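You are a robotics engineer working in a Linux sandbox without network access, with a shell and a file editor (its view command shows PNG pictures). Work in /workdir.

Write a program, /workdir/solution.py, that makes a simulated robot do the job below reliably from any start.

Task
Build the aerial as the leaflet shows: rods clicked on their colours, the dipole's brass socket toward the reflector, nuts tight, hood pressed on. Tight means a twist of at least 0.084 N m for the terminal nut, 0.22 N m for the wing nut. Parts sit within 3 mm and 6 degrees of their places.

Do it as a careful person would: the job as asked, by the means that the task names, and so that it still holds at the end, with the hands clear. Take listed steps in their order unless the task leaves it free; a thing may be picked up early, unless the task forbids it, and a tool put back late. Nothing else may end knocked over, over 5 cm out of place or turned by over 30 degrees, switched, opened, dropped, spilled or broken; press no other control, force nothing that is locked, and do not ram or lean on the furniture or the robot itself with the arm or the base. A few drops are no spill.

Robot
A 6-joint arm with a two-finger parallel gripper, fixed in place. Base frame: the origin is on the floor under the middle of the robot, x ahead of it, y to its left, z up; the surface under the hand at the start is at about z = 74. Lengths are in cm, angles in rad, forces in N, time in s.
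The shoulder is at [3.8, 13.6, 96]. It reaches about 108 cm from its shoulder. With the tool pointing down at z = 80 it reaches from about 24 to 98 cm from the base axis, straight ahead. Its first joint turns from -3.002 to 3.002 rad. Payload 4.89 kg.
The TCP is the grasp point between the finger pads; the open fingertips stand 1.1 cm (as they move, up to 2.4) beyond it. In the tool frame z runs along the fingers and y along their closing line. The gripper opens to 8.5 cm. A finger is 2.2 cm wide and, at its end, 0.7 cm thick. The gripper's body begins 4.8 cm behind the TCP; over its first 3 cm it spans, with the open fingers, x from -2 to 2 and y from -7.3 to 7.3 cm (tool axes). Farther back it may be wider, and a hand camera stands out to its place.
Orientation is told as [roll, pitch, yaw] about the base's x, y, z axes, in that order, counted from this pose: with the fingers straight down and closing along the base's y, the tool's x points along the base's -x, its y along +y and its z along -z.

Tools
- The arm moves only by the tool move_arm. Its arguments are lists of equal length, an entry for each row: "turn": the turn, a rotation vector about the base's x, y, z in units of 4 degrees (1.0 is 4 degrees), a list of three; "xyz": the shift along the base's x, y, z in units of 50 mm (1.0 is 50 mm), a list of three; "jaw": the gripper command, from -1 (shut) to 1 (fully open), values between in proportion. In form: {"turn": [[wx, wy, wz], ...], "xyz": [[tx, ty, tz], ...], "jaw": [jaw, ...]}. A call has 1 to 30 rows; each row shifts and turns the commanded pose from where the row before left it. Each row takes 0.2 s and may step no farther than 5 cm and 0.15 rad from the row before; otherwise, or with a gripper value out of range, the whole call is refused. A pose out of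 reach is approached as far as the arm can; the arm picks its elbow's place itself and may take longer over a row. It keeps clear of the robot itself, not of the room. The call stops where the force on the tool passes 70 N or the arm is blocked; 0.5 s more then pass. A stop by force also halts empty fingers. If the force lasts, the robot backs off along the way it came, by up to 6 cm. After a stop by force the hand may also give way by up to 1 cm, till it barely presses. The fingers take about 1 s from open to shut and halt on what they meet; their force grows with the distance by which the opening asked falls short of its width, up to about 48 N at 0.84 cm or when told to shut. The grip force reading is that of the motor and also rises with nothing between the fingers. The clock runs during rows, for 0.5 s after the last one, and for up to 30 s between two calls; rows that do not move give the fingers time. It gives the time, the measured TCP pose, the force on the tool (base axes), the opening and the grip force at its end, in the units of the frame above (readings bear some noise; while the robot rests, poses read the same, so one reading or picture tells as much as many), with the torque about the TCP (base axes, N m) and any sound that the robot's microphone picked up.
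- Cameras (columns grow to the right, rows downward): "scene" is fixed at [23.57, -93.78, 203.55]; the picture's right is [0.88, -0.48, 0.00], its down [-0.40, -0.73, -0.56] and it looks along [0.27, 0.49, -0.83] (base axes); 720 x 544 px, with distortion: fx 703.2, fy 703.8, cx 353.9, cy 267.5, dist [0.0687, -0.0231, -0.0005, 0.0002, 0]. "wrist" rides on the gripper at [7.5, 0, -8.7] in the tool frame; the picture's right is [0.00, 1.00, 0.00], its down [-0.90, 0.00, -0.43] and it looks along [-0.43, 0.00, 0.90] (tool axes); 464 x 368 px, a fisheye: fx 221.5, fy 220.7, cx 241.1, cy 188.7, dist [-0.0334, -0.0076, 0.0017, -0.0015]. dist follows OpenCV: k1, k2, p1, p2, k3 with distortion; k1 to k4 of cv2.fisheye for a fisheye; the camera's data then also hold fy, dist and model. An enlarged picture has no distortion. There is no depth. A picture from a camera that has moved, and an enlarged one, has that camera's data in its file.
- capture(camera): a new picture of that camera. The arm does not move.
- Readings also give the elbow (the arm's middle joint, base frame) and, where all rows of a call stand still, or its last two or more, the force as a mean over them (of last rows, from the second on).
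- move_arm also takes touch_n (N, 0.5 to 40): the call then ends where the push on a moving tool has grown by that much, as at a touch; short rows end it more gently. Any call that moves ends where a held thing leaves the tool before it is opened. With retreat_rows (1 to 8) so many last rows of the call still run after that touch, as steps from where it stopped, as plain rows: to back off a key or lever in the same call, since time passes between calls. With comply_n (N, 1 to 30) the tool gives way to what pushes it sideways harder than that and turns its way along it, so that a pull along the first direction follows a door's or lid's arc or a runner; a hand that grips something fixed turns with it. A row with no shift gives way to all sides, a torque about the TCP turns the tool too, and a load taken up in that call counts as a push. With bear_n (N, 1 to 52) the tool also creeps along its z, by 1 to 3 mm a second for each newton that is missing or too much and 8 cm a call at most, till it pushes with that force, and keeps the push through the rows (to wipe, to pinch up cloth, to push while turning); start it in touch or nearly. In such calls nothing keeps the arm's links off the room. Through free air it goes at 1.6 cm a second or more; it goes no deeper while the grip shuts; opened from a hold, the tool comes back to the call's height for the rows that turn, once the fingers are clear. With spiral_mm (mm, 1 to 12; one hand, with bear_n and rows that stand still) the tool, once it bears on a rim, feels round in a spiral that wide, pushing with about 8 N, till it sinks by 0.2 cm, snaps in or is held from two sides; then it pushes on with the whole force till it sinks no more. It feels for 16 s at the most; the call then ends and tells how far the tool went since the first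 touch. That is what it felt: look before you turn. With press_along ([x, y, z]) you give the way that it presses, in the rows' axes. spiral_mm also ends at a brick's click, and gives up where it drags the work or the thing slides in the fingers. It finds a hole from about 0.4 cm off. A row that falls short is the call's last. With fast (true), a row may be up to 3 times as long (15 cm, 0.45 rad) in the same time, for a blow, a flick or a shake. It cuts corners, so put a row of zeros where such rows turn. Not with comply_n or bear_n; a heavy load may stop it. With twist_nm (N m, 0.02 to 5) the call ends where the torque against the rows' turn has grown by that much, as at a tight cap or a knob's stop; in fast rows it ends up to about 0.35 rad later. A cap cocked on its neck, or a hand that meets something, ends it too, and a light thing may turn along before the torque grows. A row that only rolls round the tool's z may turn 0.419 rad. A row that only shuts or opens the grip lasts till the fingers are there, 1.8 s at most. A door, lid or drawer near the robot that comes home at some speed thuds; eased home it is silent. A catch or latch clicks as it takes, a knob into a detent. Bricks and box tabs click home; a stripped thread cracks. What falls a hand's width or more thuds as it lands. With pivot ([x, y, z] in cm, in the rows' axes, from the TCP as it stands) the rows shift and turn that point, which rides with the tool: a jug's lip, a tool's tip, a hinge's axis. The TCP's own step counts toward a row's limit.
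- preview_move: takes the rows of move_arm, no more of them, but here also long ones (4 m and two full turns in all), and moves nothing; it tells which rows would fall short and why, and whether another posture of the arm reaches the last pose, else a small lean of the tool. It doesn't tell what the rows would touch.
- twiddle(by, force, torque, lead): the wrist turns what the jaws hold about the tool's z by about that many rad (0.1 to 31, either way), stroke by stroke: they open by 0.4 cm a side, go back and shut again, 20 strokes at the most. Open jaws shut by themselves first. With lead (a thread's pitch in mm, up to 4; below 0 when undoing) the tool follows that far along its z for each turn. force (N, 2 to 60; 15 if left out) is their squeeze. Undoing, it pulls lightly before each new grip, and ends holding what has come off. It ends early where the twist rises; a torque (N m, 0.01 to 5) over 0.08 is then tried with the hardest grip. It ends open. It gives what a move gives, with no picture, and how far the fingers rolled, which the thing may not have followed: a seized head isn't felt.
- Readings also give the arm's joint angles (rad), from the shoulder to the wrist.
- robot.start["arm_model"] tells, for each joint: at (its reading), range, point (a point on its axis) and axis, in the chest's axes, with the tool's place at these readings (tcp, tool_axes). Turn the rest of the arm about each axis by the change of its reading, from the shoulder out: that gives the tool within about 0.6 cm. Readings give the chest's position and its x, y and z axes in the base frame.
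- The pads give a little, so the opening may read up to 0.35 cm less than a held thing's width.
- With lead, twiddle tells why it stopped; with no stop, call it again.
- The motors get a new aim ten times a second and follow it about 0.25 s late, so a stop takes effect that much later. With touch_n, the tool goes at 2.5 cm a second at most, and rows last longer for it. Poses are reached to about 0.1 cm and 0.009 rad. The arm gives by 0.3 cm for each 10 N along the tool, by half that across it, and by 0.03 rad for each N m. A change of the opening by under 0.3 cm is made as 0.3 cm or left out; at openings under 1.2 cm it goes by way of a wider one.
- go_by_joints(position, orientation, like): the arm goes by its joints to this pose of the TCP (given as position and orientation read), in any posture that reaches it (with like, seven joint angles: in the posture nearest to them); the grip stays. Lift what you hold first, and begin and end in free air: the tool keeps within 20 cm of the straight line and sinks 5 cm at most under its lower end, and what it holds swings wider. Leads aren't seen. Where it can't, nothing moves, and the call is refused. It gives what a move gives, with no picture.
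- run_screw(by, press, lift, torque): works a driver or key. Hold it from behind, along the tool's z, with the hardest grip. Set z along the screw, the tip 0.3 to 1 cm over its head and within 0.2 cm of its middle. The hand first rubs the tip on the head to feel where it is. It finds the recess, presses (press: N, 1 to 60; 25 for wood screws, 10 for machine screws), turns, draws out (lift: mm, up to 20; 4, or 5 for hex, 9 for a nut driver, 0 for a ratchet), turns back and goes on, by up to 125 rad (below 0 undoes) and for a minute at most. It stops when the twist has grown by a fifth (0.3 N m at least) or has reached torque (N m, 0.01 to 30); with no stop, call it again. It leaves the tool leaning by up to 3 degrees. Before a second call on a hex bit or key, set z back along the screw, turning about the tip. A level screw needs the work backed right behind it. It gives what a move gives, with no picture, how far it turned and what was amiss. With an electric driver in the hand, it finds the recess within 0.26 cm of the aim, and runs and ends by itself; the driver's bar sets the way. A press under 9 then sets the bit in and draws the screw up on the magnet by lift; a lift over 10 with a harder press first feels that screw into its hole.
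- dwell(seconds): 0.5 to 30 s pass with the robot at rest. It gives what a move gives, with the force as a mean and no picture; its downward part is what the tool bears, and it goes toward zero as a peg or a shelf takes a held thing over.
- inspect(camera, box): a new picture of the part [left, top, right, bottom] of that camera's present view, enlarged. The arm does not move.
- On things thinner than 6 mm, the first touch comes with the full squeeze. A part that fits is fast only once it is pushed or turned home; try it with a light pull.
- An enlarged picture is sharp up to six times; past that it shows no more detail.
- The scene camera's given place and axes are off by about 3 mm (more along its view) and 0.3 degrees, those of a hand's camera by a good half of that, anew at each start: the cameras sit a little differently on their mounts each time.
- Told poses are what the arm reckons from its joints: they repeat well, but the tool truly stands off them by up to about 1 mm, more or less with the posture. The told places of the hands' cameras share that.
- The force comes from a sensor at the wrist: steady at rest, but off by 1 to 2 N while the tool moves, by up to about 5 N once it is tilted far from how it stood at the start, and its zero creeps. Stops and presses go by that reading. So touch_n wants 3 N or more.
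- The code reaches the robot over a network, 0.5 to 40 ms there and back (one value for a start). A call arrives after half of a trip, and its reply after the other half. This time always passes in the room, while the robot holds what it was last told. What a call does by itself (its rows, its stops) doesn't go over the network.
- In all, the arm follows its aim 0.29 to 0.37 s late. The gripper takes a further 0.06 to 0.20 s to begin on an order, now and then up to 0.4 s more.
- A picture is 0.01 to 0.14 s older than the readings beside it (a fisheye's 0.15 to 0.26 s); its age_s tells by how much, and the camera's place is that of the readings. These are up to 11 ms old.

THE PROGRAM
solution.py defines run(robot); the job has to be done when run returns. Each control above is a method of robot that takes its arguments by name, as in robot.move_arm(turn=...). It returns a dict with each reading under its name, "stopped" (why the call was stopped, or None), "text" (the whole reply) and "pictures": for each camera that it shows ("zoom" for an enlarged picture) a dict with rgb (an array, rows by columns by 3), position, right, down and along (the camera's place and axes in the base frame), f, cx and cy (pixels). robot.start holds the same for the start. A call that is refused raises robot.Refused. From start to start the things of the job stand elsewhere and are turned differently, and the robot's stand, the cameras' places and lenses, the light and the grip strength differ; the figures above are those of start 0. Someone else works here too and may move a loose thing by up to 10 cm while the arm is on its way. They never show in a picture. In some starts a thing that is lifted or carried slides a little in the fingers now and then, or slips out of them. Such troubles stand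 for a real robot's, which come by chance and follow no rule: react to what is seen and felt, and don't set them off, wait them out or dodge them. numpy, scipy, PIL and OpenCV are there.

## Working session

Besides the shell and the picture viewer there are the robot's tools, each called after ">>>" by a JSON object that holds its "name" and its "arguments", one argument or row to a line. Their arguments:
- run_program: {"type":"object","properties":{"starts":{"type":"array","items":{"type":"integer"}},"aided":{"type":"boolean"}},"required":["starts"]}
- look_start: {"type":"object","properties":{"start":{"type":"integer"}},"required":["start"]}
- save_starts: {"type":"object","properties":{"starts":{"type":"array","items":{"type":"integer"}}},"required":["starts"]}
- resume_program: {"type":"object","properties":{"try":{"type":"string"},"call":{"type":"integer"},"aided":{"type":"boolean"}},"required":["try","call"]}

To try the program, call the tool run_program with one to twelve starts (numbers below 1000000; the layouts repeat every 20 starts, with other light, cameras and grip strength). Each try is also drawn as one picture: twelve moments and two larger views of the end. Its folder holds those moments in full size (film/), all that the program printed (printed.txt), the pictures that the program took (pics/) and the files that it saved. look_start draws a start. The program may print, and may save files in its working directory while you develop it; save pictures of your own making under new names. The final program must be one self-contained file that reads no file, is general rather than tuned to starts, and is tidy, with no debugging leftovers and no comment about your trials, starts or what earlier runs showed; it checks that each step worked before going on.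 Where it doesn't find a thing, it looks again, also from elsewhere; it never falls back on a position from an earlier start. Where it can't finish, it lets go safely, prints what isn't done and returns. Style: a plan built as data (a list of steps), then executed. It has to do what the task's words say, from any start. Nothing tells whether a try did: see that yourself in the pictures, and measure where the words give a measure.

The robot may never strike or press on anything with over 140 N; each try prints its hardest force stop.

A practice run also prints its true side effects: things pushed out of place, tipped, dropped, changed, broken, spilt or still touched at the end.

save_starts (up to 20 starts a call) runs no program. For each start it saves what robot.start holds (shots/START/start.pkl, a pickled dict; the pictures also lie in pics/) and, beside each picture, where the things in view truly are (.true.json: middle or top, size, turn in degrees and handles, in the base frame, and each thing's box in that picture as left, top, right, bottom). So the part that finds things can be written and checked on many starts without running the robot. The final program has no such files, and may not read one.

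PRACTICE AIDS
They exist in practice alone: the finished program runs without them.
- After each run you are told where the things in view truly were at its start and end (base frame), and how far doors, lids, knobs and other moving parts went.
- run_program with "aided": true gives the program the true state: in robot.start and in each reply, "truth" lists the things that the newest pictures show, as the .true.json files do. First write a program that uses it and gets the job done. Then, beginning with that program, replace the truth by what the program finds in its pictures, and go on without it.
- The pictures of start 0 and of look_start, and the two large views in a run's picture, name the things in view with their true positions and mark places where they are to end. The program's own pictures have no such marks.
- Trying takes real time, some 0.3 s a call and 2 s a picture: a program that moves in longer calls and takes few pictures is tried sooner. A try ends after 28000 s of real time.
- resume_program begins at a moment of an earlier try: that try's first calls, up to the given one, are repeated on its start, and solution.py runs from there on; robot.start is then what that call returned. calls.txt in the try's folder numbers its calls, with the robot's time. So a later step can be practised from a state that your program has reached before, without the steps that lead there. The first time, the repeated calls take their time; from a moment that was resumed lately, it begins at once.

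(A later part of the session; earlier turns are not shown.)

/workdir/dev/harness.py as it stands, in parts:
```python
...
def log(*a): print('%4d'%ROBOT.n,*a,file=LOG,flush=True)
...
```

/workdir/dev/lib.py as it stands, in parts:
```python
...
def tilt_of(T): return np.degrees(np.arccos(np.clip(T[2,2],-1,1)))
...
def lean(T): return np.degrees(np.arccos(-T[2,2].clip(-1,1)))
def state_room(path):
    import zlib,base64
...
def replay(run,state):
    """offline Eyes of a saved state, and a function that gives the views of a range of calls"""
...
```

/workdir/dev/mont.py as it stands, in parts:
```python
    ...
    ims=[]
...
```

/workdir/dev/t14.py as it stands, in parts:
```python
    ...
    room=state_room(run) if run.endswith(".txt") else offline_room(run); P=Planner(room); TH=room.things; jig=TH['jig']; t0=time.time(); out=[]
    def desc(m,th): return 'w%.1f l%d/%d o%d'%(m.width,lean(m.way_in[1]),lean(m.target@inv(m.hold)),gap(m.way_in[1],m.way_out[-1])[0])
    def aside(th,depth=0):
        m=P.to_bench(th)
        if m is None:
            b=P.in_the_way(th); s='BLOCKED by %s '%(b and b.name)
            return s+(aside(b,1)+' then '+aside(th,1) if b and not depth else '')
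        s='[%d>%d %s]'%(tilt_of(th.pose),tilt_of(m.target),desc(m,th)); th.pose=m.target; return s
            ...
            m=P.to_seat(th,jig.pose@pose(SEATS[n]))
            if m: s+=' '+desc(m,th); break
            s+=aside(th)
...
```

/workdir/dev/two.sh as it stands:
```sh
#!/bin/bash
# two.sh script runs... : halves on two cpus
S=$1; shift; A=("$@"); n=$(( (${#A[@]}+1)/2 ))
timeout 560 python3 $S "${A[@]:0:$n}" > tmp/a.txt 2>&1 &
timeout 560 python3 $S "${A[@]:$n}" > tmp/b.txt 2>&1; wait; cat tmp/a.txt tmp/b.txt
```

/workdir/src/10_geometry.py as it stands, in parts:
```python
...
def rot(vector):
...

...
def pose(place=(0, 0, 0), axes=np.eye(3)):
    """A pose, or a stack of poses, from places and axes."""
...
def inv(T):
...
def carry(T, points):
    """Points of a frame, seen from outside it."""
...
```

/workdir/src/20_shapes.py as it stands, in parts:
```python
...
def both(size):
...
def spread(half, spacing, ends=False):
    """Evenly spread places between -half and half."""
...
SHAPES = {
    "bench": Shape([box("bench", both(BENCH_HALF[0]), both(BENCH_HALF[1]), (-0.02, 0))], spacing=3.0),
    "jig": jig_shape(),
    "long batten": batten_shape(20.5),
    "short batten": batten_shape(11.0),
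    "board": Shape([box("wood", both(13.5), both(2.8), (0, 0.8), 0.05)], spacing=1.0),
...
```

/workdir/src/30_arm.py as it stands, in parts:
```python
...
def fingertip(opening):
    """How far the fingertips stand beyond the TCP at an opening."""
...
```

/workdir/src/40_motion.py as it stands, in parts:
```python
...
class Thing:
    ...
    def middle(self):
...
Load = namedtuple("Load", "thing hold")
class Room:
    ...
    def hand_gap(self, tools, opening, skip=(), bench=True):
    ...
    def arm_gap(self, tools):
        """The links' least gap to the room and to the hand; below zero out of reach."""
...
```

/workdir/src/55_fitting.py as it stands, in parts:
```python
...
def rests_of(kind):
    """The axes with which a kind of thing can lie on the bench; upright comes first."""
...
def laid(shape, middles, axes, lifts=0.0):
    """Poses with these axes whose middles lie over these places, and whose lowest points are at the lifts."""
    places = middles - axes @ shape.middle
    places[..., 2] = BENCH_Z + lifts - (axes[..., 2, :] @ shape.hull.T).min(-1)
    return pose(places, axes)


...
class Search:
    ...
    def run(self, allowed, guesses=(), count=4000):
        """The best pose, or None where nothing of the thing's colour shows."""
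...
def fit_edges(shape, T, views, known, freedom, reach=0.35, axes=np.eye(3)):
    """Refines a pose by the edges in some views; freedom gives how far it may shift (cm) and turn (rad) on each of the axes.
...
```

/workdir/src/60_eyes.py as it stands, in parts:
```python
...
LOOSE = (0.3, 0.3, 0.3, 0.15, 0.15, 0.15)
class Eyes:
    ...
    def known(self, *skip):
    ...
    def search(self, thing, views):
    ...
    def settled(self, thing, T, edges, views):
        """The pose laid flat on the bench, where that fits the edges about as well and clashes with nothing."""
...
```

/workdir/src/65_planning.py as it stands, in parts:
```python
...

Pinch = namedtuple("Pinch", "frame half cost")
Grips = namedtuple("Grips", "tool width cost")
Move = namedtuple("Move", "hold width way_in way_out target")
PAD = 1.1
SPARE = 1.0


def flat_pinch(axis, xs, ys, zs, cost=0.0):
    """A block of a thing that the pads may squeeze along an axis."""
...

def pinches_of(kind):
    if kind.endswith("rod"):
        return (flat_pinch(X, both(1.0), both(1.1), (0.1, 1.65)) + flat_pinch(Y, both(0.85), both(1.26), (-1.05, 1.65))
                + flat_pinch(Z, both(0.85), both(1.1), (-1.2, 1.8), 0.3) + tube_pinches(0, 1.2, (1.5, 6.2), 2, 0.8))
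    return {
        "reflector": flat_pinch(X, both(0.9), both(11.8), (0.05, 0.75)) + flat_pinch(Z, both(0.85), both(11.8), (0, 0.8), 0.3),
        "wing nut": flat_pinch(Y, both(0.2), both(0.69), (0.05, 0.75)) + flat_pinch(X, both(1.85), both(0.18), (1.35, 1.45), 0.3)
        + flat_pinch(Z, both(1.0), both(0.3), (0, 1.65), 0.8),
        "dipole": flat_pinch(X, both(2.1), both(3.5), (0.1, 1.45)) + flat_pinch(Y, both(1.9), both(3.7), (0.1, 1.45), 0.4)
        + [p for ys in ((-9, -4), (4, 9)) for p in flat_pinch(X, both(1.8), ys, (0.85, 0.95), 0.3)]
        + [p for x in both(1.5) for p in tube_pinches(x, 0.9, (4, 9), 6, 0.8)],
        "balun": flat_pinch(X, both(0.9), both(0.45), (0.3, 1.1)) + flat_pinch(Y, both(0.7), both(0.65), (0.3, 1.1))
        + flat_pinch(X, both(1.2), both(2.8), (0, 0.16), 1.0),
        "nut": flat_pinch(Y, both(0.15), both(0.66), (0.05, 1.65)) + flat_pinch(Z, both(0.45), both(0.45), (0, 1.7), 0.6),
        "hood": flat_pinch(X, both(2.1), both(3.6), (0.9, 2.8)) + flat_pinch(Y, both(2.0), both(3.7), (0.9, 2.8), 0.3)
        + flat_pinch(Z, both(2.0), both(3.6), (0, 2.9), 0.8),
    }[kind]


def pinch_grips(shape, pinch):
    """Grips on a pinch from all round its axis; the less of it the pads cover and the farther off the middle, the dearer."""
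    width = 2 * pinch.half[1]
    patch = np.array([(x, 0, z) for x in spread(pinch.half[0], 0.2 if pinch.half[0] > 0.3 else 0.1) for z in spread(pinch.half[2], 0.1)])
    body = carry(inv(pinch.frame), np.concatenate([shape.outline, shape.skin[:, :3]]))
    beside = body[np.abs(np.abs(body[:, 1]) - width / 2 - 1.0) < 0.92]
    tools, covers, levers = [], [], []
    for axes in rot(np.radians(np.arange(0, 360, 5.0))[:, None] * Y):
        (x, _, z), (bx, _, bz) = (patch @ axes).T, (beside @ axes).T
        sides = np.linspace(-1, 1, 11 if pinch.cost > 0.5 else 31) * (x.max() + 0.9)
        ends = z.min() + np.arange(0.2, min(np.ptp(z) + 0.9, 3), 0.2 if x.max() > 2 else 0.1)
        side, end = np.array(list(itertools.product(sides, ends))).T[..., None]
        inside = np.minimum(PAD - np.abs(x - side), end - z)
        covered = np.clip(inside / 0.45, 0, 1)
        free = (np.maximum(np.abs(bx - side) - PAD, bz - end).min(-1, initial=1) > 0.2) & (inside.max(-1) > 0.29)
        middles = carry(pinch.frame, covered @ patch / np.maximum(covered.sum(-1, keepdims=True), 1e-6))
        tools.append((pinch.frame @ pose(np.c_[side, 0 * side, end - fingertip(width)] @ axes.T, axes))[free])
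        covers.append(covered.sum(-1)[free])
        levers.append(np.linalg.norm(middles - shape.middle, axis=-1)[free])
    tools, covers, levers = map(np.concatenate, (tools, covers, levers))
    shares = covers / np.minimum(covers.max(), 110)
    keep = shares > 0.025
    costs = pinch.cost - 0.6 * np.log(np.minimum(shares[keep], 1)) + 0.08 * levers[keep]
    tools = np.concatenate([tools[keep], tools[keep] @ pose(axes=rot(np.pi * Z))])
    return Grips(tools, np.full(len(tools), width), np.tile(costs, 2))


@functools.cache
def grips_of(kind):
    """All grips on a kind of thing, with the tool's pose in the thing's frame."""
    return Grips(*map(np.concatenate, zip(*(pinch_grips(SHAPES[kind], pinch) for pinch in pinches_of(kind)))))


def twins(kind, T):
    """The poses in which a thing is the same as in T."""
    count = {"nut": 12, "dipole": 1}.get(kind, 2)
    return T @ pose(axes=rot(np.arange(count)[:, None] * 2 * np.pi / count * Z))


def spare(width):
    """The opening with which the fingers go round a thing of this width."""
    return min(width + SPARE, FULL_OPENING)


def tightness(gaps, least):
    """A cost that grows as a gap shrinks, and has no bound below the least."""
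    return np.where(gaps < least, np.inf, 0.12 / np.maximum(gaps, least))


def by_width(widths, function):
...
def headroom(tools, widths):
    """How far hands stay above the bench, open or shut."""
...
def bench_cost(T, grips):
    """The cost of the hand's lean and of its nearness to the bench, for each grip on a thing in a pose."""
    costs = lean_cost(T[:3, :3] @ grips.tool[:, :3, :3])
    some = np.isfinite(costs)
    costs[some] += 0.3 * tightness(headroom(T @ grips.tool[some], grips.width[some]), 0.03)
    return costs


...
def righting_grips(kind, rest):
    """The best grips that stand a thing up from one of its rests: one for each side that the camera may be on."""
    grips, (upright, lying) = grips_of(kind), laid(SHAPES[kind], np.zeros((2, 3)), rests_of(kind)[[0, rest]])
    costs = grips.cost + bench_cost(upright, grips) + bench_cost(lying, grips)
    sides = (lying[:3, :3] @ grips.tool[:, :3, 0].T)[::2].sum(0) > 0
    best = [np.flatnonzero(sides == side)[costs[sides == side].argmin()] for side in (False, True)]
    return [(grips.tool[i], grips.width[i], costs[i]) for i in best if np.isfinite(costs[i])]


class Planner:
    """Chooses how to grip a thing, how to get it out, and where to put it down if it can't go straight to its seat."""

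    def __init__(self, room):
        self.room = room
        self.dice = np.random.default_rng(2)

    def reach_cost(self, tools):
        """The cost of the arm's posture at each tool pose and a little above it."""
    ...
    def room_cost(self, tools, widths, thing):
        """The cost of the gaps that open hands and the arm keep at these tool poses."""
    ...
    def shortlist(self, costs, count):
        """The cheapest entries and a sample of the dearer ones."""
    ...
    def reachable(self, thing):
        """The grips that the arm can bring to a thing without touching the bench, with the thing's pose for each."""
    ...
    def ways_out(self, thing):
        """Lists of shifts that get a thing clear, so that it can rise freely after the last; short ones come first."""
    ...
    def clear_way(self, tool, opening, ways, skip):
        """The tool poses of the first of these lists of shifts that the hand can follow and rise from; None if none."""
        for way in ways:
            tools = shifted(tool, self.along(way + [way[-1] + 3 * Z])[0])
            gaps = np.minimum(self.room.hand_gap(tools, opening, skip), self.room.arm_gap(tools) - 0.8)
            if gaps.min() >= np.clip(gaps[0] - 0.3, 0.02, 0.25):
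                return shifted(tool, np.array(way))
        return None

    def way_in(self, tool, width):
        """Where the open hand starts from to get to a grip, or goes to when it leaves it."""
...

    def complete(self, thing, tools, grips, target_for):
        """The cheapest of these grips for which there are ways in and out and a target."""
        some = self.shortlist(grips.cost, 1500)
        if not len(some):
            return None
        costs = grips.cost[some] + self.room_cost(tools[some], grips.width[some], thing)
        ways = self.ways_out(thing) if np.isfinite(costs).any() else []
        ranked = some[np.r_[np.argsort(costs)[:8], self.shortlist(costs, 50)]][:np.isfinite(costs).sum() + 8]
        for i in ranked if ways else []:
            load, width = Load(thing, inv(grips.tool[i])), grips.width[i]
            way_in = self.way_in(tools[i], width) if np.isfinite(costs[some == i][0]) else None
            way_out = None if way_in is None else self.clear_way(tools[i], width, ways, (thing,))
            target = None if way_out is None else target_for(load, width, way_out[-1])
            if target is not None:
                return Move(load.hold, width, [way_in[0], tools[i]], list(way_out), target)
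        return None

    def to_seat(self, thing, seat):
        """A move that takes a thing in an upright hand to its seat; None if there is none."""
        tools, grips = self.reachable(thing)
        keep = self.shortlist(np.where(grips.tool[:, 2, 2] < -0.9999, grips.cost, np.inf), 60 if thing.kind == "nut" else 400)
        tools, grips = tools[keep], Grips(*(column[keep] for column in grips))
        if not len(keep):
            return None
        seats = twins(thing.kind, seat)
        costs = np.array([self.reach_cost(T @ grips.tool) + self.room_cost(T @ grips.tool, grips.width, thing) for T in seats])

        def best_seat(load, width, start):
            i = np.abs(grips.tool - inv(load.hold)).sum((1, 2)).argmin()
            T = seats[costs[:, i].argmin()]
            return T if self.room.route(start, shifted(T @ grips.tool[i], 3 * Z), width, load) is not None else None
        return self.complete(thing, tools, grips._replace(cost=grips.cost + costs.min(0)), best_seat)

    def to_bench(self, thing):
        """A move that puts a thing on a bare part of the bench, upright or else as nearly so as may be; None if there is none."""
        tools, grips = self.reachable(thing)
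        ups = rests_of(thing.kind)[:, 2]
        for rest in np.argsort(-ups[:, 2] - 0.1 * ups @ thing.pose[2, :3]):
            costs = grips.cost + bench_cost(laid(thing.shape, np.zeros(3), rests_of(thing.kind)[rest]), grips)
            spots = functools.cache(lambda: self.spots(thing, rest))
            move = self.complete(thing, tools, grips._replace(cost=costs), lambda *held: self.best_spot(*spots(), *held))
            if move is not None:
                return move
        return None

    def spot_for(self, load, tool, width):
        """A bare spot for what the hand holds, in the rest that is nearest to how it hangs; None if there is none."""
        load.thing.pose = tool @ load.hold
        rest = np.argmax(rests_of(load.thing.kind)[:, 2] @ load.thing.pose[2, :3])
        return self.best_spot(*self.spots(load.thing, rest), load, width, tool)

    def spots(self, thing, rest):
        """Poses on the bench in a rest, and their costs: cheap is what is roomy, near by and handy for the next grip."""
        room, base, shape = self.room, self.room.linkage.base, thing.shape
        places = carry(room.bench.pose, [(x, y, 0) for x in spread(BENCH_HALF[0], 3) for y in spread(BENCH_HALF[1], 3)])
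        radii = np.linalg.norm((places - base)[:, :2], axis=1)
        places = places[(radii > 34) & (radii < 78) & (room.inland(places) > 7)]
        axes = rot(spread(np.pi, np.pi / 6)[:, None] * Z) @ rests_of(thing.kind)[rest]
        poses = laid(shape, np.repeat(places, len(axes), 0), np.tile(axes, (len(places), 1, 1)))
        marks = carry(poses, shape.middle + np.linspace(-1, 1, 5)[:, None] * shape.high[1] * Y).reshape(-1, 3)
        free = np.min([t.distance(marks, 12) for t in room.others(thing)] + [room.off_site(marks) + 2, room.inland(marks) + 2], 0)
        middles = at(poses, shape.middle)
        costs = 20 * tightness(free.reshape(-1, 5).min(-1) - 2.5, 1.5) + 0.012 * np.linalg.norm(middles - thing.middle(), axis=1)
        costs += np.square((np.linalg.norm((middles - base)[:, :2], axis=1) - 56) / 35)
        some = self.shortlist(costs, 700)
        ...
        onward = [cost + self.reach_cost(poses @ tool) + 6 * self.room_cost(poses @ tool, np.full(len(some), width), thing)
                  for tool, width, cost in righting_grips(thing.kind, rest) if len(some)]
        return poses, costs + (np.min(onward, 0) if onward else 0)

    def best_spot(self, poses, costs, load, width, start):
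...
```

```bash
cd /workdir && cat runs/029*/log.txt
```

```text
 217 study wing nut True [47.5 -22.8 74.7] tilt 90 lift 0.04 ERR [0.01 0.01 0.01] tilt 90/90
 217 pick wing nut w3.70 lean 40/49 hold [0.04 0.00 2.45] out [0.0 0.0 3.0] to [44.9 -35.0 74.0] tilt 0
 220 SETBACK the wing nut has moved op [None, 4.71, 4.71, None]
 229 study wing nut False [52.1 -25.1 74.6] tilt 120 lift 0.00 ERR [-0.04 -0.01 -0.03] tilt 120/120
 238 study wing nut True [52.1 -25.1 74.6] tilt 119 lift 0.03 ERR [0.00 -0.02 0.00] tilt 120/120
 238 pick wing nut w3.70 lean 0/30 hold [1.33 0.00 1.82] out [0.0 0.0 3.0] to [44.7 -34.2 74.7] tilt 89
 244   gripped 3.72
 246   in_hand wing nut near [-0.05 -0.00 -0.00][-0.0 0.0 0.0] 0.53 far [-0.12 -0.00 0.12][-0.0 0.0 0.0] 0.65 ERR [-0.00 0.17 -0.01] tilt 90/90
 248     move_arm {'touch_n': 3} 8 p [44.96 -35.23 76.93] F [-0.6 -0.2 2.5] M [0.21 0.01 0.05] op 3.72 stopped in row 8: touch 
 260 study wing nut True [44.7 -35.2 74.7] tilt 90 lift 0.03 ERR [0.04 0.03 0.03] tilt 90/90
 260 pick wing nut w1.65 lean 11/4 hold [-0.00 -0.01 2.16] out [0.0 0.0 3.0] to [45.1 -34.2 74.7] tilt 89
 266   gripped 1.73
 268   in_hand wing nut near [0.01 -0.06 0.00][-0.0 0.0 0.0] 0.48 far [-0.09 -0.06 0.13][-0.0 2.0 -0.0] 0.63 ERR [0.11 -0.02 -0.07] tilt 90/90
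 270     move_arm {'touch_n': 3} 8 p [44.92 -34.93 76.82] F [0.3 -0.1 0.5] M [-0.01 0.03 0.01] op 1.73 stopped in row 8: touch 
 282 study wing nut True [44.6 -34.9 74.7] tilt 90 lift -0.02 ERR [0.03 -0.02 -0.01] tilt 90/90
 282 pick wing nut w1.65 lean 6/9 hold [0.00 -0.01 2.13] out [0.0 0.0 3.0] to [45.1 -34.2 74.7] tilt 89
 288   gripped 1.67
 290   in_hand wing nut near [-0.03 -0.09 0.00][-0.0 0.0 -0.0] 0.56 far [-0.07 -0.09 0.07][-0.0 1.4 -0.0] 0.66 ERR [0.08 -0.07 -0.03] tilt 90/90
 292     move_arm {'touch_n': 3} 8 p [45.27 -34.93 76.83] F [0.7 0.3 0.1] M [-0.07 0.11 0.03] op 1.67 stopped in row 8: touch 
 304 study wing nut True [44.6 -34.9 74.7] tilt 89 lift 0.04 ERR [0.01 0.02 0.04] tilt 90/90
 304 pick wing nut w1.65 lean 11/4 hold [-0.00 -0.01 2.16] out [0.0 0.0 3.0] to [45.1 -34.2 74.7] tilt 89
 310   gripped 1.73
 312   in_hand wing nut near [0.02 -0.09 0.00][-0.0 0.0 0.0] 0.50 far [-0.06 -0.08 0.10][-0.0 1.9 0.0] 0.60 ERR [0.02 0.06 0.06] tilt 90/92
 314     move_arm {'touch_n': 3} 8 p [45.13 -34.99 76.91] F [0.5 0.0 0.7] M [-0.03 0.06 0.04] op 1.73 stopped in row 8: touch 
 326 study wing nut True [44.8 -34.9 74.7] tilt 90 lift -0.00 ERR [0.10 0.01 -0.00] tilt 90/90
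 326 pick wing nut w1.65 lean 6/9 hold [-0.00 -0.01 2.13] out [0.0 0.0 3.0] to [45.1 -34.2 74.7] tilt 89
 332   gripped 1.73
 334   in_hand wing nut near [0.01 -0.09 0.00][-0.0 0.0 0.0] 0.56 far [-0.05 -0.09 0.10][-0.0 0.8 -0.0] 0.69 ERR [0.07 -0.05 0.02] tilt 90/90
 336     move_arm {'touch_n': 3} 8 p [45.35 -34.98 76.84] F [1.1 -0.1 0.7] M [-0.01 0.15 0.03] op 1.73 stopped in row 8: touch 
 348 study wing nut True [44.7 -34.9 74.7] tilt 90 lift -0.01 ERR [0.00 0.02 -0.01] tilt 90/90
 348 pick wing nut w1.65 lean 6/9 hold [-0.00 -0.01 2.13] out [0.0 0.0 3.0] to [45.1 -34.2 74.7] tilt 89
 354   gripped 1.73
 356   in_hand wing nut near [-0.03 -0.06 0.00][-0.0 0.1 0.0] 0.58 far [-0.08 -0.06 0.08][-0.0 1.0 -0.0] 0.67 ERR [0.04 -0.03 0.01] tilt 90/90
 358     move_arm {'touch_n': 3} 8 p [45.34 -35.01 76.82] F [1.0 0.1 0.6] M [-0.03 0.14 0.04] op 1.73 stopped in row 8: touch 
 361 SETBACK the wing nut won't stand up op [1.73, 1.73, 2.83, 2.83]
 370 study wing nut True [44.7 -34.9 74.7] tilt 90 lift -0.01 ERR [0.08 -0.01 -0.01] tilt 90/90
 370 pick wing nut w1.65 lean 6/9 hold [-0.00 -0.01 2.13] out [0.0 0.0 3.0] to [45.1 -34.2 74.7] tilt 89
 376   gripped 1.67
 378   in_hand wing nut near [0.04 -0.09 0.00][-0.0 0.0 0.0] 0.60 far [-0.03 -0.09 0.09][-0.0 1.4 -0.0] 0.71 ERR [0.06 -0.02 0.05] tilt 90/90
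 380     move_arm {'touch_n': 3} 8 p [45.39 -34.99 76.89] F [1.2 0.3 0.1] M [-0.09 0.20 0.04] op 1.73 stopped in row 8: touch 
 392 study wing nut True [45.1 -35.0 74.7] tilt 89 lift 0.01 ERR [0.02 0.01 -0.00] tilt 90/90
 392 pick wing nut w1.65 lean 6/9 hold [0.00 -0.01 2.13] out [0.0 0.0 3.0] to [45.1 -34.2 74.7] tilt 89
 398   gripped 1.73
 400   in_hand wing nut near [0.00 -0.10 0.00][-0.0 0.1 -0.0] 0.52 far [-0.08 -0.09 0.13][-0.0 -0.1 -0.0] 0.60 ERR [0.04 -0.03 0.01] tilt 90/91
 402     move_arm {'touch_n': 3} 8 p [44.50 -34.76 76.87] F [-1.1 -0.4 1.2] M [0.09 -0.09 0.02] op 1.73 stopped in row 8: touch 
 414 study wing nut True [44.7 -34.9 74.7] tilt 90 lift -0.02 ERR [0.00 -0.01 -0.02] tilt 90/90
 414 pick wing nut w1.65 lean 6/9 hold [-0.00 -0.01 2.13] out [0.0 0.0 3.0] to [45.1 -34.2 74.7] tilt 89
 420   gripped 1.73
 422   in_hand wing nut near [-0.02 -0.08 0.00][-0.0 0.0 -0.0] 0.56 far [-0.07 -0.08 0.09][-0.0 1.1 -0.0] 0.64 ERR [0.07 0.04 0.00] tilt 90/90
 424     move_arm {'touch_n': 3} 8 p [45.21 -35.05 76.79] F [1.3 0.3 0.4] M [-0.09 0.21 0.03] op 1.73 stopped in row 8: touch 
 436 study wing nut True [45.0 -35.0 74.7] tilt 89 lift -0.02 ERR [0.00 0.06 -0.03] tilt 90/90
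 436 pick wing nut w1.65 lean 6/9 hold [0.00 -0.01 2.13] out [0.0 0.0 3.0] to [45.1 -34.2 74.7] tilt 89
 442   gripped 1.73
 444   in_hand wing nut near [-0.02 -0.08 -0.00][-0.0 -0.0 -0.0] 0.62 far [-0.09 -0.07 0.09][-0.0 -0.7 0.0] 0.62 ERR [0.03 0.02 0.03] tilt 90/91
 446     move_arm {'touch_n': 3} 8 p [44.51 -34.79 76.75] F [-1.0 -0.2 0.9] M [0.07 -0.08 -0.01] op 1.73 stopped in row 8: touch 
 458 study wing nut True [44.7 -34.9 74.7] tilt 90 lift -0.04 ERR [-0.00 -0.01 -0.04] tilt 90/90
 458 pick wing nut w1.65 lean 6/9 hold [-0.00 -0.01 2.13] out [0.0 0.0 3.0] to [45.1 -34.2 74.7] tilt 89
 464   gripped 1.73
 466   in_hand wing nut near [-0.02 -0.08 0.00][-0.0 0.0 -0.0] 0.57 far [-0.07 -0.08 0.08][-0.0 1.1 -0.0] 0.66 ERR [0.07 0.01 0.02] tilt 90/90
 468     move_arm {'touch_n': 3} 8 p [45.23 -34.98 76.73] F [0.6 -0.5 0.5] M [0.03 0.08 0.03] op 1.67 stopped in row 8: touch 
 480 study wing nut True [44.7 -34.9 74.7] tilt 90 lift -0.00 ERR [-0.00 -0.01 -0.01] tilt 90/90
 480 pick wing nut w1.65 lean 6/9 hold [-0.00 -0.01 2.13] out [0.0 0.0 3.0] to [45.1 -34.2 74.7] tilt 89
 486   gripped 1.73
 488   in_hand wing nut near [-0.01 -0.06 0.00][-0.0 0.0 0.0] 0.57 far [-0.08 -0.06 0.09][-0.0 1.3 -0.0] 0.72 ERR [0.16 0.03 -0.03] tilt 90/90
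 490     move_arm {'touch_n': 3} 8 p [45.20 -35.00 76.79] F [1.0 -0.3 0.4] M [0.00 0.15 -0.02] op 1.73 stopped in row 8: touch 
 493 SETBACK the wing nut won't stand up op [1.73, 1.73, 2.83, 2.83]
 502 study wing nut True [45.0 -35.0 74.7] tilt 89 lift 0.00 ERR [0.03 -0.02 -0.01] tilt 90/90
 502 pick wing nut w1.65 lean 6/9 hold [0.00 -0.01 2.13] out [0.0 0.0 3.0] to [45.1 -34.2 74.7] tilt 89
 508   gripped 1.73
 510   in_hand wing nut near [0.05 -0.10 0.00][-0.0 -0.0 -0.0] 0.51 far [0.04 -0.10 0.04][-0.0 -1.0 0.0] 0.54 ERR [0.01 -0.02 0.04] tilt 90/93
 512     move_arm {'touch_n': 3} 8 p [44.57 -34.77 76.82] F [-0.7 -0.4 0.5] M [0.01 -0.07 -0.02] op 1.73 stopped in row 8: touch 
 524 study wing nut True [44.8 -34.9 74.7] tilt 89 lift -0.03 ERR [0.07 0.04 -0.03] tilt 90/90
 524 pick wing nut w1.65 lean 6/9 hold [-0.00 -0.01 2.13] out [0.0 0.0 3.0] to [45.1 -34.2 74.7] tilt 89
 530   gripped 1.73
 532   in_hand wing nut near [-0.04 -0.09 -0.00][-0.0 0.0 0.0] 0.58 far [-0.08 -0.09 0.05][-0.0 1.8 0.0] 0.66 ERR [0.04 -0.02 0.03] tilt 90/93
 534     move_arm {'touch_n': 3} 8 p [45.20 -35.03 76.83] F [0.9 -0.2 0.5] M [-0.01 0.14 0.02] op 1.73 stopped in row 8: touch 
 546 study wing nut True [44.6 -34.9 74.7] tilt 90 lift 0.01 ERR [0.05 0.03 0.01] tilt 90/90
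 546 pick wing nut w1.65 lean 11/4 hold [-0.00 -0.01 2.16] out [0.0 0.0 3.0] to [45.1 -34.2 74.7] tilt 89
 552   gripped 1.73
 554   in_hand wing nut near [0.05 -0.07 0.00][-0.0 0.0 0.0] 0.46 far [-0.05 -0.07 0.13][-0.0 1.7 -0.0] 0.64 ERR [0.10 0.00 -0.09] tilt 90/90
 556     move_arm {'touch_n': 3} 8 p [45.07 -34.94 76.84] F [0.4 0.1 0.5] M [-0.05 0.05 0.03] op 1.73 stopped in row 8: touch 
 568 study wing nut True [44.7 -34.9 74.6] tilt 90 lift -0.09 ERR [0.06 -0.01 -0.09] tilt 90/90
 568 pick wing nut w1.65 lean 7/9 hold [0.00 -0.01 2.13] out [0.0 0.0 3.0] to [45.1 -34.2 74.7] tilt 89
 574   gripped 1.73
 576   in_hand wing nut near [-0.08 -0.08 -0.00][-0.0 0.0 0.0] 0.60 far [-0.11 -0.08 0.03][-0.0 1.9 0.0] 0.67 ERR [0.03 -0.05 -0.02] tilt 90/92
 578     move_arm {'touch_n': 3} 8 p [45.25 -35.07 76.70] F [0.9 0.0 1.5] M [-0.02 0.17 0.00] op 1.73  
 589 study wing nut True [45.0 -35.0 74.7] tilt 89 lift 0.00 ERR [0.02 0.07 -0.00] tilt 90/90
 589 pick wing nut w1.65 lean 6/9 hold [0.00 -0.01 2.13] out [0.0 0.0 3.0] to [45.1 -34.2 74.7] tilt 89
 595   gripped 1.73
 597   in_hand wing nut near [0.01 -0.10 0.00][-0.0 -0.0 -0.0] 0.51 far [0.00 -0.10 0.02][-0.0 -1.0 0.0] 0.52 ERR [0.05 0.02 0.06] tilt 90/94
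 599     move_arm {'touch_n': 3} 8 p [44.52 -34.79 76.92] F [-1.4 0.3 1.7] M [0.01 -0.08 0.00] op 1.73 stopped in row 8: touch 
 611 study wing nut True [44.8 -34.9 74.7] tilt 90 lift -0.03 ERR [0.10 0.00 -0.03] tilt 91/90
 611 pick wing nut w1.65 lean 6/9 hold [-0.00 -0.01 2.13] out [0.0 0.0 3.0] to [45.1 -34.2 74.7] tilt 89
 617   gripped 1.73
 619   in_hand wing nut near [0.03 -0.08 0.00][-0.0 0.0 0.0] 0.57 far [-0.06 -0.08 0.12][-0.0 1.5 -0.0] 0.72 ERR [0.15 -0.06 -0.07] tilt 90/91
 621     move_arm {'touch_n': 3} 8 p [45.21 -34.97 76.79] F [1.4 0.3 0.5] M [-0.09 0.22 0.04] op 1.73 stopped in row 8: touch 
 624 SETBACK the wing nut won't stand up op [1.73, 1.73, 2.83, 2.83]
```

```bash
cd /workdir && cat > tmp/a.py <<'EOF'
exec(open('/workdir/dev/lib.py').read())
room=state_room('runs/028_start42/state_refl_done.txt'); P=Planner(room); w=room.things['wing nut']
for r in range(len(rests_of('wing nut'))): print(r,rests_of('wing nut')[r][2].round(2),[(round(c,2),wd) for _,wd,c in righting_grips('wing nut',r)])
w.pose=laid(w.shape,np.array([52.1,-25.1,0]),rot(np.radians(128)*Z)@rot(np.radians(120)*X))
for rep in range(3):
    m=P.to_bench(w); w.pose=m.target; print(w.pose[:3,3].round(1),w.pose[:3,2].round(2),w.pose[2,:3].round(2))
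    tools,grips=P.reachable(w); c=grips.cost+bench_cost(laid(w.shape,np.zeros(3),np.eye(3)),grips); ok=np.flatnonzero(np.isfinite(c)); 
    if len(ok):
      rc=P.room_cost(tools[ok],grips.width[ok],w); print(len(ok),np.isfinite(rc).sum())
      for i in ok[np.argsort(c[ok]+rc)][:3]: print('  ',lean(tools[i]).round(),c[i].round(2),P.way_in(tools[i],3.7) is not None,P.clear_way(tools[i],3.7,P.ways_out(w),(w,)) is not None,room.hand_gap(tools[i][None],4.7),room.arm_gap(tools[i][None]))
EOF
timeout 300 python3 tmp/a.py
```

```text
0 [0. 0. 1.] [(np.float64(0.43), np.float64(3.7)), (np.float64(0.43), np.float64(3.7))]
1 [0. 1. 0.] [(np.float64(1.53), np.float64(3.7)), (np.float64(1.44), np.float64(3.7))]
2 [ 0.    0.87 -0.5 ] []
3 [ 0. -1.  0.] [(np.float64(1.53), np.float64(3.7)), (np.float64(1.44), np.float64(3.7))]
4 [ 0.   -0.87 -0.5 ] []
5 [-0.  0. -1.] []
[ 44.7 -34.2  74.7] [ 0.26 -0.97  0.  ] [0. 1. 0.]
61 47
   55.0 1.45 True True [0.21488215] [3.]
   55.0 1.46 True True [0.32742801] [3.]
   55.0 1.46 True True [0.2722398] [3.]
[ 44.9 -35.   74. ] [0. 0. 1.] [0. 0. 1.]
5664 5556
   0.0 0.43 True True [0.54678098] [3.]
   0.0 0.43 True True [0.54678098] [3.]
   0.0 0.43 True True [0.54735221] [3.]
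[ 44.9 -35.   74. ] [0. 0. 1.] [0. 0. 1.]
5664 5556
   0.0 0.43 True True [0.54678098] [3.]
   0.0 0.43 True True [0.54678098] [3.]
   0.0 0.43 True True [0.54735221] [3.]
```

```bash
cd /workdir && cat > tmp/a.py <<'EOF'
exec(open('/workdir/dev/lib.py').read())
E,T,views=replay('runs/029_start42','runs/028_start42/state_refl_done.txt'); room=E.room; P=Planner(room); w=T['wing nut']
V=views(251,260)[1::2]; print([v.n for v in V])
for k in range(3):
    S=E.search(w,V); Q=S.run(lambda p:np.linalg.norm(p-[44.7,-35.2,74.7],axis=-1)<3,[],2000)
    Q,e=E.settled(w,*fit_edges(w.shape,Q,V,E.known(w),LOOSE),V); w.pose=Q; print(Q.round(2)[:3])
    tools,grips=P.reachable(w); c=grips.cost+bench_cost(laid(w.shape,np.zeros(3),np.eye(3)),grips); ok=np.flatnonzero(np.isfinite(c)); print(len(ok))
    if len(ok):
      rc=P.room_cost(tools[ok],grips.width[ok],w); print(len(ok),np.isfinite(rc).sum())
      for i in ok[np.argsort(c[ok]+rc)][:3]: print('  ',lean(tools[i]).round(),c[i].round(2),P.way_in(tools[i],3.7) is not None,P.clear_way(tools[i],3.7,P.ways_out(w),(w,)) is not None,room.hand_gap(tools[i][None],4.7),room.arm_gap(tools[i][None]))
    print(tilt_of(P.to_bench(w).target))
EOF
timeout 300 python3 tmp/a.py
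```

```text
[254, 257, 260]
[[ 9.300e-01 -2.800e-01  2.400e-01  4.454e+01]
 [ 2.300e-01 -7.000e-02 -9.700e-01 -3.437e+01]
 [ 2.900e-01  9.600e-01 -0.000e+00  7.472e+01]]
0
89.99999999999999
[[-9.300e-01  2.800e-01  2.400e-01  4.454e+01]
 [-2.300e-01  7.000e-02 -9.700e-01 -3.437e+01]
 [-2.900e-01 -9.600e-01 -0.000e+00  7.472e+01]]
0
89.99999999999999
[[ 9.300e-01 -2.800e-01  2.400e-01  4.454e+01]
 [ 2.300e-01 -7.000e-02 -9.700e-01 -3.437e+01]
 [ 2.900e-01  9.600e-01 -0.000e+00  7.472e+01]]
0
89.99999999999999
```

```bash
cd /workdir && python3 - <<'EOF'
p='src/65_planning.py'; s=open(p).read()
s=s.replace('Pinch = namedtuple("Pinch", "frame half cost")','Pinch = namedtuple("Pinch", "frame half cost whole", defaults=[False])')
s=s.replace('''def pinches_of(kind):''','''def skew_pinches(cost):
    """Ways to squeeze a wing nut's tips askew, as it lies once it has rolled onto a wing; each pad meets one end of the block."""
    return [Pinch(pose((0, 0, 1.4), rot((np.pi / 2 + s * angle) * Z)), np.array([half, reach, 0.05]), cost, True)
            for angle, half, reach in ((0.15, 0.05, 1.85), (0.29, 0.3, 1.8)) for s in both(1)]


def pinches_of(kind):''')
s=s.replace("+ flat_pinch(Z, both(1.0), both(0.3), (0, 1.65), 0.8),","+ flat_pinch(Z, both(1.0), both(0.3), (0, 1.65), 0.8) + skew_pinches(0.6),")
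s=s.replace('''        free = (np.maximum(np.abs(bx - side) - PAD, bz - end).min(-1, initial=1) > 0.2) & (inside.max(-1) > 0.29)''','''        firm = (inside.min(-1) if pinch.whole else inside.max(-1)) > 0.29
        free = (np.maximum(np.abs(bx - side) - PAD, bz - end).min(-1, initial=1) > 0.2) & firm''')
s=s.replace("sides = np.linspace(-1, 1, 11 if pinch.cost > 0.5 else 31)","sides = np.linspace(-1, 1, 11 if pinch.cost > 0.7 else 31)")
s=s.replace("SPARE = 1.0\n","SPARE = 1.0\nDROP = 0.25\n")
s=s.replace("laid(SHAPES[kind], np.zeros((2, 3)), rests_of(kind)[[0, rest]])","laid(SHAPES[kind], np.zeros((2, 3)), rests_of(kind)[[0, rest]], [DROP, 0])")
s=s.replace("bench_cost(laid(thing.shape, np.zeros(3), rests_of(thing.kind)[rest]), grips)","bench_cost(laid(thing.shape, np.zeros(3), rests_of(thing.kind)[rest], DROP), grips)")
s=s.replace("if gaps.min() >= np.clip(gaps[0] - 0.3, 0.02, 0.25):","if gaps[1:].min() >= np.clip(gaps[0] - 0.3, 0.02, 0.25):")
open(p,'w').write(s)
p='src/55_fitting.py'; s=open(p).read()
s=s.replace("BENCH_Z + lifts - (axes","BENCH_Z + np.asarray(lifts) - (axes")
open(p,'w').write(s)
EOF
cat > tmp/a.py <<'EOF'
exec(open('/workdir/dev/lib.py').read())
room=state_room('runs/028_start42/state_refl_done.txt'); P=Planner(room); w=room.things['wing nut']
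for tl,roll in ((90,0),(90,5),(90,9),(90,13),(90,-17),(90,18),(120,0),(180,0)):
  for yaw in (0,200):
    w.pose=laid(w.shape,np.array([46,-30.1,0]),rot(np.radians(yaw)*Z)@rot(np.radians(tl)*X)@rot(np.radians(roll)*Z)); s=''
    for k in range(3):
        m=P.to_bench(w)
        if m is None: s+=' NONE'; break
        G=np.array([m.way_in[1],m.target@inv(m.hold)]); s+=' [>%d w%.1f l%d/%d h%s]'%(round(tilt_of(m.target)),m.width,lean(G[0]),lean(G[1]),headroom(G,np.full(2,m.width)).round(2)); w.pose=m.target
        if tilt_of(w.pose)<5: break
    print(tl,roll,yaw,s)
EOF
timeout 300 python3 tmp/a.py
```

```text
90 0 0  [>0 w3.7 l54/34 h[0.19 0.08]]
90 0 200  [>90 w1.7 l0/0 h[0.32 0.32]] [>0 w3.7 l49/40 h[ 0.19 -0.02]]
90 5 0  [>0 w3.7 l50/40 h[ 0.14 -0.03]]
90 5 200  [>0 w3.7 l55/34 h[0.09 0.08]]
90 9 0  [>0 w3.7 l55/34 h[0.23 0.08]]
90 9 200  [>90 w1.7 l0/9 h[0.27 0.08]] [>0 w3.7 l49/40 h[ 0.19 -0.02]]
90 13 0  [>0 w3.7 l55/34 h[0.06 0.08]]
90 13 200  [>90 w1.7 l2/9 h[0.24 0.08]] [>0 w3.7 l49/40 h[ 0.19 -0.02]]
90 -17 0  [>90 w1.7 l1/15 h[ 0.24 -0.03]] [>0 w3.7 l49/40 h[ 0.19 -0.02]]
90 -17 200  [>90 w1.7 l1/15 h[ 0.24 -0.03]] [>0 w3.7 l49/40 h[ 0.19 -0.02]]
90 18 0  [>90 w1.7 l3/15 h[ 0.25 -0.03]] [>0 w3.7 l49/40 h[ 0.19 -0.02]]
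90 18 200  [>90 w1.7 l2/15 h[ 0.25 -0.03]] [>0 w3.7 l49/40 h[ 0.19 -0.02]]
120 0 0  [>90 w3.7 l0/30 h[0.11 0.38]] [>0 w3.7 l49/40 h[ 0.19 -0.02]]
120 0 200  NONE
180 0 0  [>180 w1.4 l0/0 h[0.57 0.57]] [>180 w1.4 l0/0 h[0.57 0.57]] [>180 w1.4 l0/0 h[0.57 0.57]]
180 0 200  [>180 w1.4 l0/0 h[0.57 0.57]] [>180 w1.4 l0/0 h[0.57 0.57]] [>180 w1.4 l0/0 h[0.57 0.57]]
```

```bash
cd /workdir && python3 - <<'EOF'
p='src/65_planning.py'; s=open(p).read()
s=s.replace("inside.max(-1)) > 0.29","inside.max(-1)) > (0.2 if pinch.half[0] < 0.4 else 0.29)")
s=s.replace("tightness(headroom(T @ grips.tool[some], grips.width[some]), 0.03)","tightness(headroom(T @ grips.tool[some], grips.width[some]) + 0.1, 0.08)")
s=s.replace("DROP = 0.25","DROP = 0.15")
old=s[s.index("@functools.cache\ndef righting_grips"):s.index("class Planner:")]
new='''@functools.cache
def landings_of(kind):
    """The axes with which a thing may be let go on the bench: its rests, and leans from which it tips back onto its base."""
    return np.concatenate([rests_of(kind), rot([s * 0.5 * X for s in both(1)])]) if kind == "wing nut" else rests_of(kind)


def landing_cost(kind, landing, grips):
    return bench_cost(laid(SHAPES[kind], np.zeros(3), landings_of(kind)[landing], DROP), grips)


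@functools.cache
def righting_grips(kind, landing):
    """The best grips that stand a thing up after a landing: one for each side that the camera may be on."""
    grips, lying = grips_of(kind), laid(SHAPES[kind], np.zeros(3), landings_of(kind)[landing])
    standing = np.flatnonzero(landings_of(kind)[:, 2, 2] > 0.8)
    costs = grips.cost + bench_cost(lying, grips) + np.min([landing_cost(kind, i, grips) for i in standing], 0)
    sides = (lying[:3, :3] @ grips.tool[:, :3, 0].T)[::2].sum(0) > 0
    best = [np.flatnonzero(sides == side)[costs[sides == side].argmin()] for side in (False, True)]
    return [(grips.tool[i], grips.width[i], costs[i]) for i in best if np.isfinite(costs[i])]


'''
s=s.replace(old,new)
old=s[s.index("    def to_bench"):s.index("    def spot_for")]
new='''    def to_bench(self, thing, limit=np.inf):
        """A move that puts a thing on a bare spot, as nearly upright as a grip within the limit of cost allows; else None."""
        tools, grips = self.reachable(thing)
        ups = landings_of(thing.kind)[:, 2]
        for landing in np.argsort(-ups[:, 2] - 0.05 * ups @ thing.pose[2, :3]):
            costs = grips.cost + landing_cost(thing.kind, landing, grips)
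            spots = functools.cache(lambda: self.spots(thing, landing))
            move = self.complete(thing, tools, grips._replace(cost=costs), lambda *held: self.best_spot(*spots(), *held), limit)
            if move is not None:
                return move
        return None if limit == np.inf else self.to_bench(thing)

'''
s=s.replace(old,new)
s=s.replace("def spots(self, thing, rest):","def spots(self, thing, landing):").replace("Poses on the bench in a rest, and","Poses on the bench for a landing, and").replace("@ rests_of(thing.kind)[rest]\n        poses","@ landings_of(thing.kind)[landing]\n        poses").replace("righting_grips(thing.kind, rest)","righting_grips(thing.kind, landing)")
old=s[s.index("    def complete"):s.index("    def to_seat")]
new='''    def complete(self, thing, tools, grips, target_for, limit=np.inf):
        """The cheapest of these grips for which there are ways in and out and a target."""
        some = self.shortlist(np.where(grips.cost < limit, grips.cost, np.inf), 1500)
        if not len(some):
            return None
        costs = grips.cost[some] + self.room_cost(tools[some], grips.width[some], thing)
        costs[costs > limit] = np.inf
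        ranked = [i for i in np.r_[np.argsort(costs)[:8], self.shortlist(costs, 50)] if np.isfinite(costs[i])]
        ways = self.ways_out(thing) if ranked else []
        for i in some[ranked] if ways else []:
            load, width = Load(thing, inv(grips.tool[i])), grips.width[i]
            way_in = self.way_in(tools[i], width)
            way_out = None if way_in is None else self.clear_way(tools[i], width, ways, (thing,))
            target = None if way_out is None else target_for(load, width, way_out[-1])
            if target is not None:
                self.cost = costs[some == i][0]
                return Move(load.hold, width, [way_in[0], tools[i]], list(way_out), target)
        return None

'''
s=s.replace(old,new)
open(p,'w').write(s)
EOF
sed -i "s/s+=' \[>%d w%.1f l%d\/%d h%s\]'%(/s+=' [c%.1f >%d w%.1f l%d\/%d h%s]'%(P.cost,/; s/P.to_bench(w)/P.to_bench(w,2.0)/; s/\[46,-30.1,0\]/[44,-33,0]/; s/<5: break/<35: break/" tmp/a.py; timeout 300 python3 tmp/a.py
```

```text
90 0 0  [c1.2 >0 w3.7 l49/40 h[ 0.07 -0.05]]
90 0 200  [c1.2 >0 w3.7 l49/40 h[ 0.07 -0.05]]
90 5 0  [c1.4 >0 w3.7 l50/40 h[ 0.03 -0.06]]
90 5 200  [c1.4 >0 w3.7 l50/40 h[ 0.03 -0.06]]
90 9 0  [c1.4 >0 w3.7 l50/39 h[ 0.07 -0.04]]
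90 9 200  [c1.5 >0 w3.7 l50/39 h[ 0.07 -0.04]]
90 13 0  [c1.6 >0 w3.7 l50/39 h[ 0.06 -0.04]]
90 13 200  [c1.7 >0 w3.7 l50/39 h[ 0.06 -0.04]]
90 -17 0  [c1.5 >0 w3.6 l50/39 h[ 0.06 -0.06]]
90 -17 200  [c1.5 >0 w3.6 l50/39 h[ 0.06 -0.06]]
90 18 0  [c1.5 >0 w3.6 l50/39 h[ 0.05 -0.06]]
90 18 200  [c1.5 >0 w3.6 l50/39 h[ 0.05 -0.06]]
120 0 0  [c1.7 >29 w3.7 l49/41 h[0.01 0.11]]
120 0 200  [c1.7 >29 w3.7 l49/41 h[0.01 0.11]]
180 0 0  [c0.3 >180 w1.4 l0/0 h[0.57 0.57]] [c0.3 >180 w1.4 l0/0 h[0.57 0.57]] [c0.3 >180 w1.4 l0/0 h[0.57 0.57]]
180 0 200  [c0.3 >180 w1.4 l0/0 h[0.57 0.57]] [c0.3 >180 w1.4 l0/0 h[0.57 0.57]] [c0.3 >180 w1.4 l0/0 h[0.57 0.57]]
```

```bash
cd /workdir && python3 - <<'EOF'
p='src/65_planning.py'; s=open(p).read()
old=s[s.index("def pinch_grips"):s.index("@functools.cache\ndef grips_of")]
new='''def pinch_grips(shape, pinch):
    """Grips on a pinch from all round its axis. Dear are those that cover little of it, barely reach it or lie off the middle."""
    width = 2 * pinch.half[1]
    patch = np.array([(x, 0, z) for x in spread(pinch.half[0], 0.2 if pinch.half[0] > 0.3 else 0.1) for z in spread(pinch.half[2], 0.1)])
    body = carry(inv(pinch.frame), np.concatenate([shape.outline, shape.skin[:, :3]]))
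    beside = body[np.abs(np.abs(body[:, 1]) - width / 2 - 1.0) < 0.92]
    tools, covers, costs = [], [], []
    for axes in rot(np.radians(np.arange(0, 360, 5.0))[:, None] * Y):
        (x, _, z), (bx, _, bz) = (patch @ axes).T, (beside @ axes).T
        sides = np.linspace(-1, 1, 11 if pinch.cost > 0.7 else 31) * (x.max() + 0.9)
        ends = z.min() + np.arange(0.2, min(np.ptp(z) + 0.9, 3), 0.2 if x.max() > 2 else 0.1)
        side, end = np.array(list(itertools.product(sides, ends))).T[..., None]
        inside = np.minimum(PAD - np.abs(x - side), end - z)
        depth, covered = inside.min(-1) if pinch.whole else inside.max(-1), np.clip(inside / 0.45, 0, 1)
        free = (np.maximum(np.abs(bx - side) - PAD, bz - end).min(-1, initial=1) > 0.2) & (depth > 0.19)
        middles = carry(pinch.frame, covered @ patch / np.maximum(covered.sum(-1, keepdims=True), 1e-6))[free]
        tools.append((pinch.frame @ pose(np.c_[side, 0 * side, end - fingertip(width)] @ axes.T, axes))[free])
        covers.append(covered.sum(-1)[free])
        costs.append(0.08 * np.linalg.norm(middles - shape.middle, axis=-1) + 0.1 / (np.minimum(depth[free], 0.6) - 0.12) - 0.2)
    tools, covers, costs = map(np.concatenate, (tools, covers, costs))
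    shares = np.minimum(covers / np.minimum(covers.max(), 110), 1)
    keep = shares > 0.025
    tools = np.concatenate([tools[keep], tools[keep] @ pose(axes=rot(np.pi * Z))])
    return Grips(tools, np.full(len(tools), width), np.tile(pinch.cost + costs[keep] - 0.6 * np.log(shares[keep]), 2))


'''
s=s.replace(old,new)
old=s[s.index("        ups = landings_of(thing.kind)[:, 2]"):s.index("            spots = functools.cache")]
new='''        ups = landings_of(thing.kind)[:, 2, 2]
        all_costs = np.array([grips.cost + landing_cost(thing.kind, i, grips) for i in range(len(ups))])
        for landing in np.argsort(all_costs.min(1, initial=9) - 2 * ups - 20 * np.digitize(ups, (-0.8, 0.8))):
            costs = all_costs[landing]
'''
s=s.replace(old,new)
open(p,'w').write(s)
EOF
sed -i "s/P.to_bench(w,2.0)/P.to_bench(w,2.4+k)/" tmp/a.py; timeout 300 python3 tmp/a.py
sed -i "s/def desc(m,th): return 'w%.1f l%d\/%d o%d'%(/def desc(m,th): return 'c%.1f w%.1f l%d\/%d o%d'%(P.cost,/; s/m=P.to_bench(th)/m=P.to_bench(th,2.4)/; s/if m: s+=' '+desc(m,th); break/if m: s+=(' '+desc(m,th))*(P.cost>1.3); break/" dev/t14.py;  dev/two.sh dev/t14.py runs/023_start{41,42,44,47}
```

```text
90 0 0  [c1.0 >29 w3.7 l9/51 h[0.08 0.11]]
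90 0 200  [c1.0 >29 w3.7 l9/51 h[0.08 0.11]]
90 5 0  [c1.3 >29 w3.7 l11/51 h[ 0.01 -0.02]]
90 5 200  [c1.3 >29 w3.7 l11/51 h[ 0.01 -0.02]]
90 9 0  [c1.6 >0 w3.7 l50/39 h[ 0.07 -0.04]]
90 9 200  [c1.6 >0 w3.7 l50/39 h[ 0.07 -0.04]]
90 13 0  [c2.0 >0 w3.7 l50/39 h[ 0.06 -0.04]]
90 13 200  [c1.7 >29 w3.7 l6/56 h[0.02 0.08]]
90 -17 0  [c2.0 >0 w3.6 l55/34 h[0.01 0.06]]
90 -17 200  [c2.0 >0 w3.6 l50/39 h[ 0.01 -0.02]]
90 18 0  [c2.0 >0 w3.6 l55/34 h[-0.01  0.06]]
90 18 200  [c2.1 >0 w3.6 l50/39 h[-0.01 -0.02]]
120 0 0  [c2.2 >29 w3.7 l49/41 h[0.01 0.11]]
120 0 200  [c2.2 >29 w3.7 l49/41 h[0.01 0.11]]
180 0 0  [c0.3 >180 w1.4 l0/0 h[0.57 0.57]] [c2.9 >120 w3.7 l0/60 h[ 0.07 -0.04]] [c2.4 >29 w3.7 l49/41 h[0.01 0.11]]
180 0 200  [c0.3 >180 w1.4 l0/0 h[0.57 0.57]] [c2.9 >120 w3.7 l0/60 h[ 0.07 -0.04]] [c2.4 >29 w3.7 l49/41 h[0.01 0.11]]
Traceback (most recent call last):
  File "/workdir/dev/t14.py", line 18, in <module>
    if m: s+=(' '+desc(m,th))*(P.cost>1.3); break
             ~~~~~~~~~~~~~~~~^^~~~~~~~~~~~
TypeError: can't multiply sequence by non-int of type 'numpy.bool'
Traceback (most recent call last):
  File "/workdir/dev/t14.py", line 18, in <module>
    if m: s+=(' '+desc(m,th))*(P.cost>1.3); break
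             ~~~~~~~~~~~~~~~~^^~~~~~~~~~~~
TypeError: can't multiply sequence by non-int of type 'numpy.bool'
```

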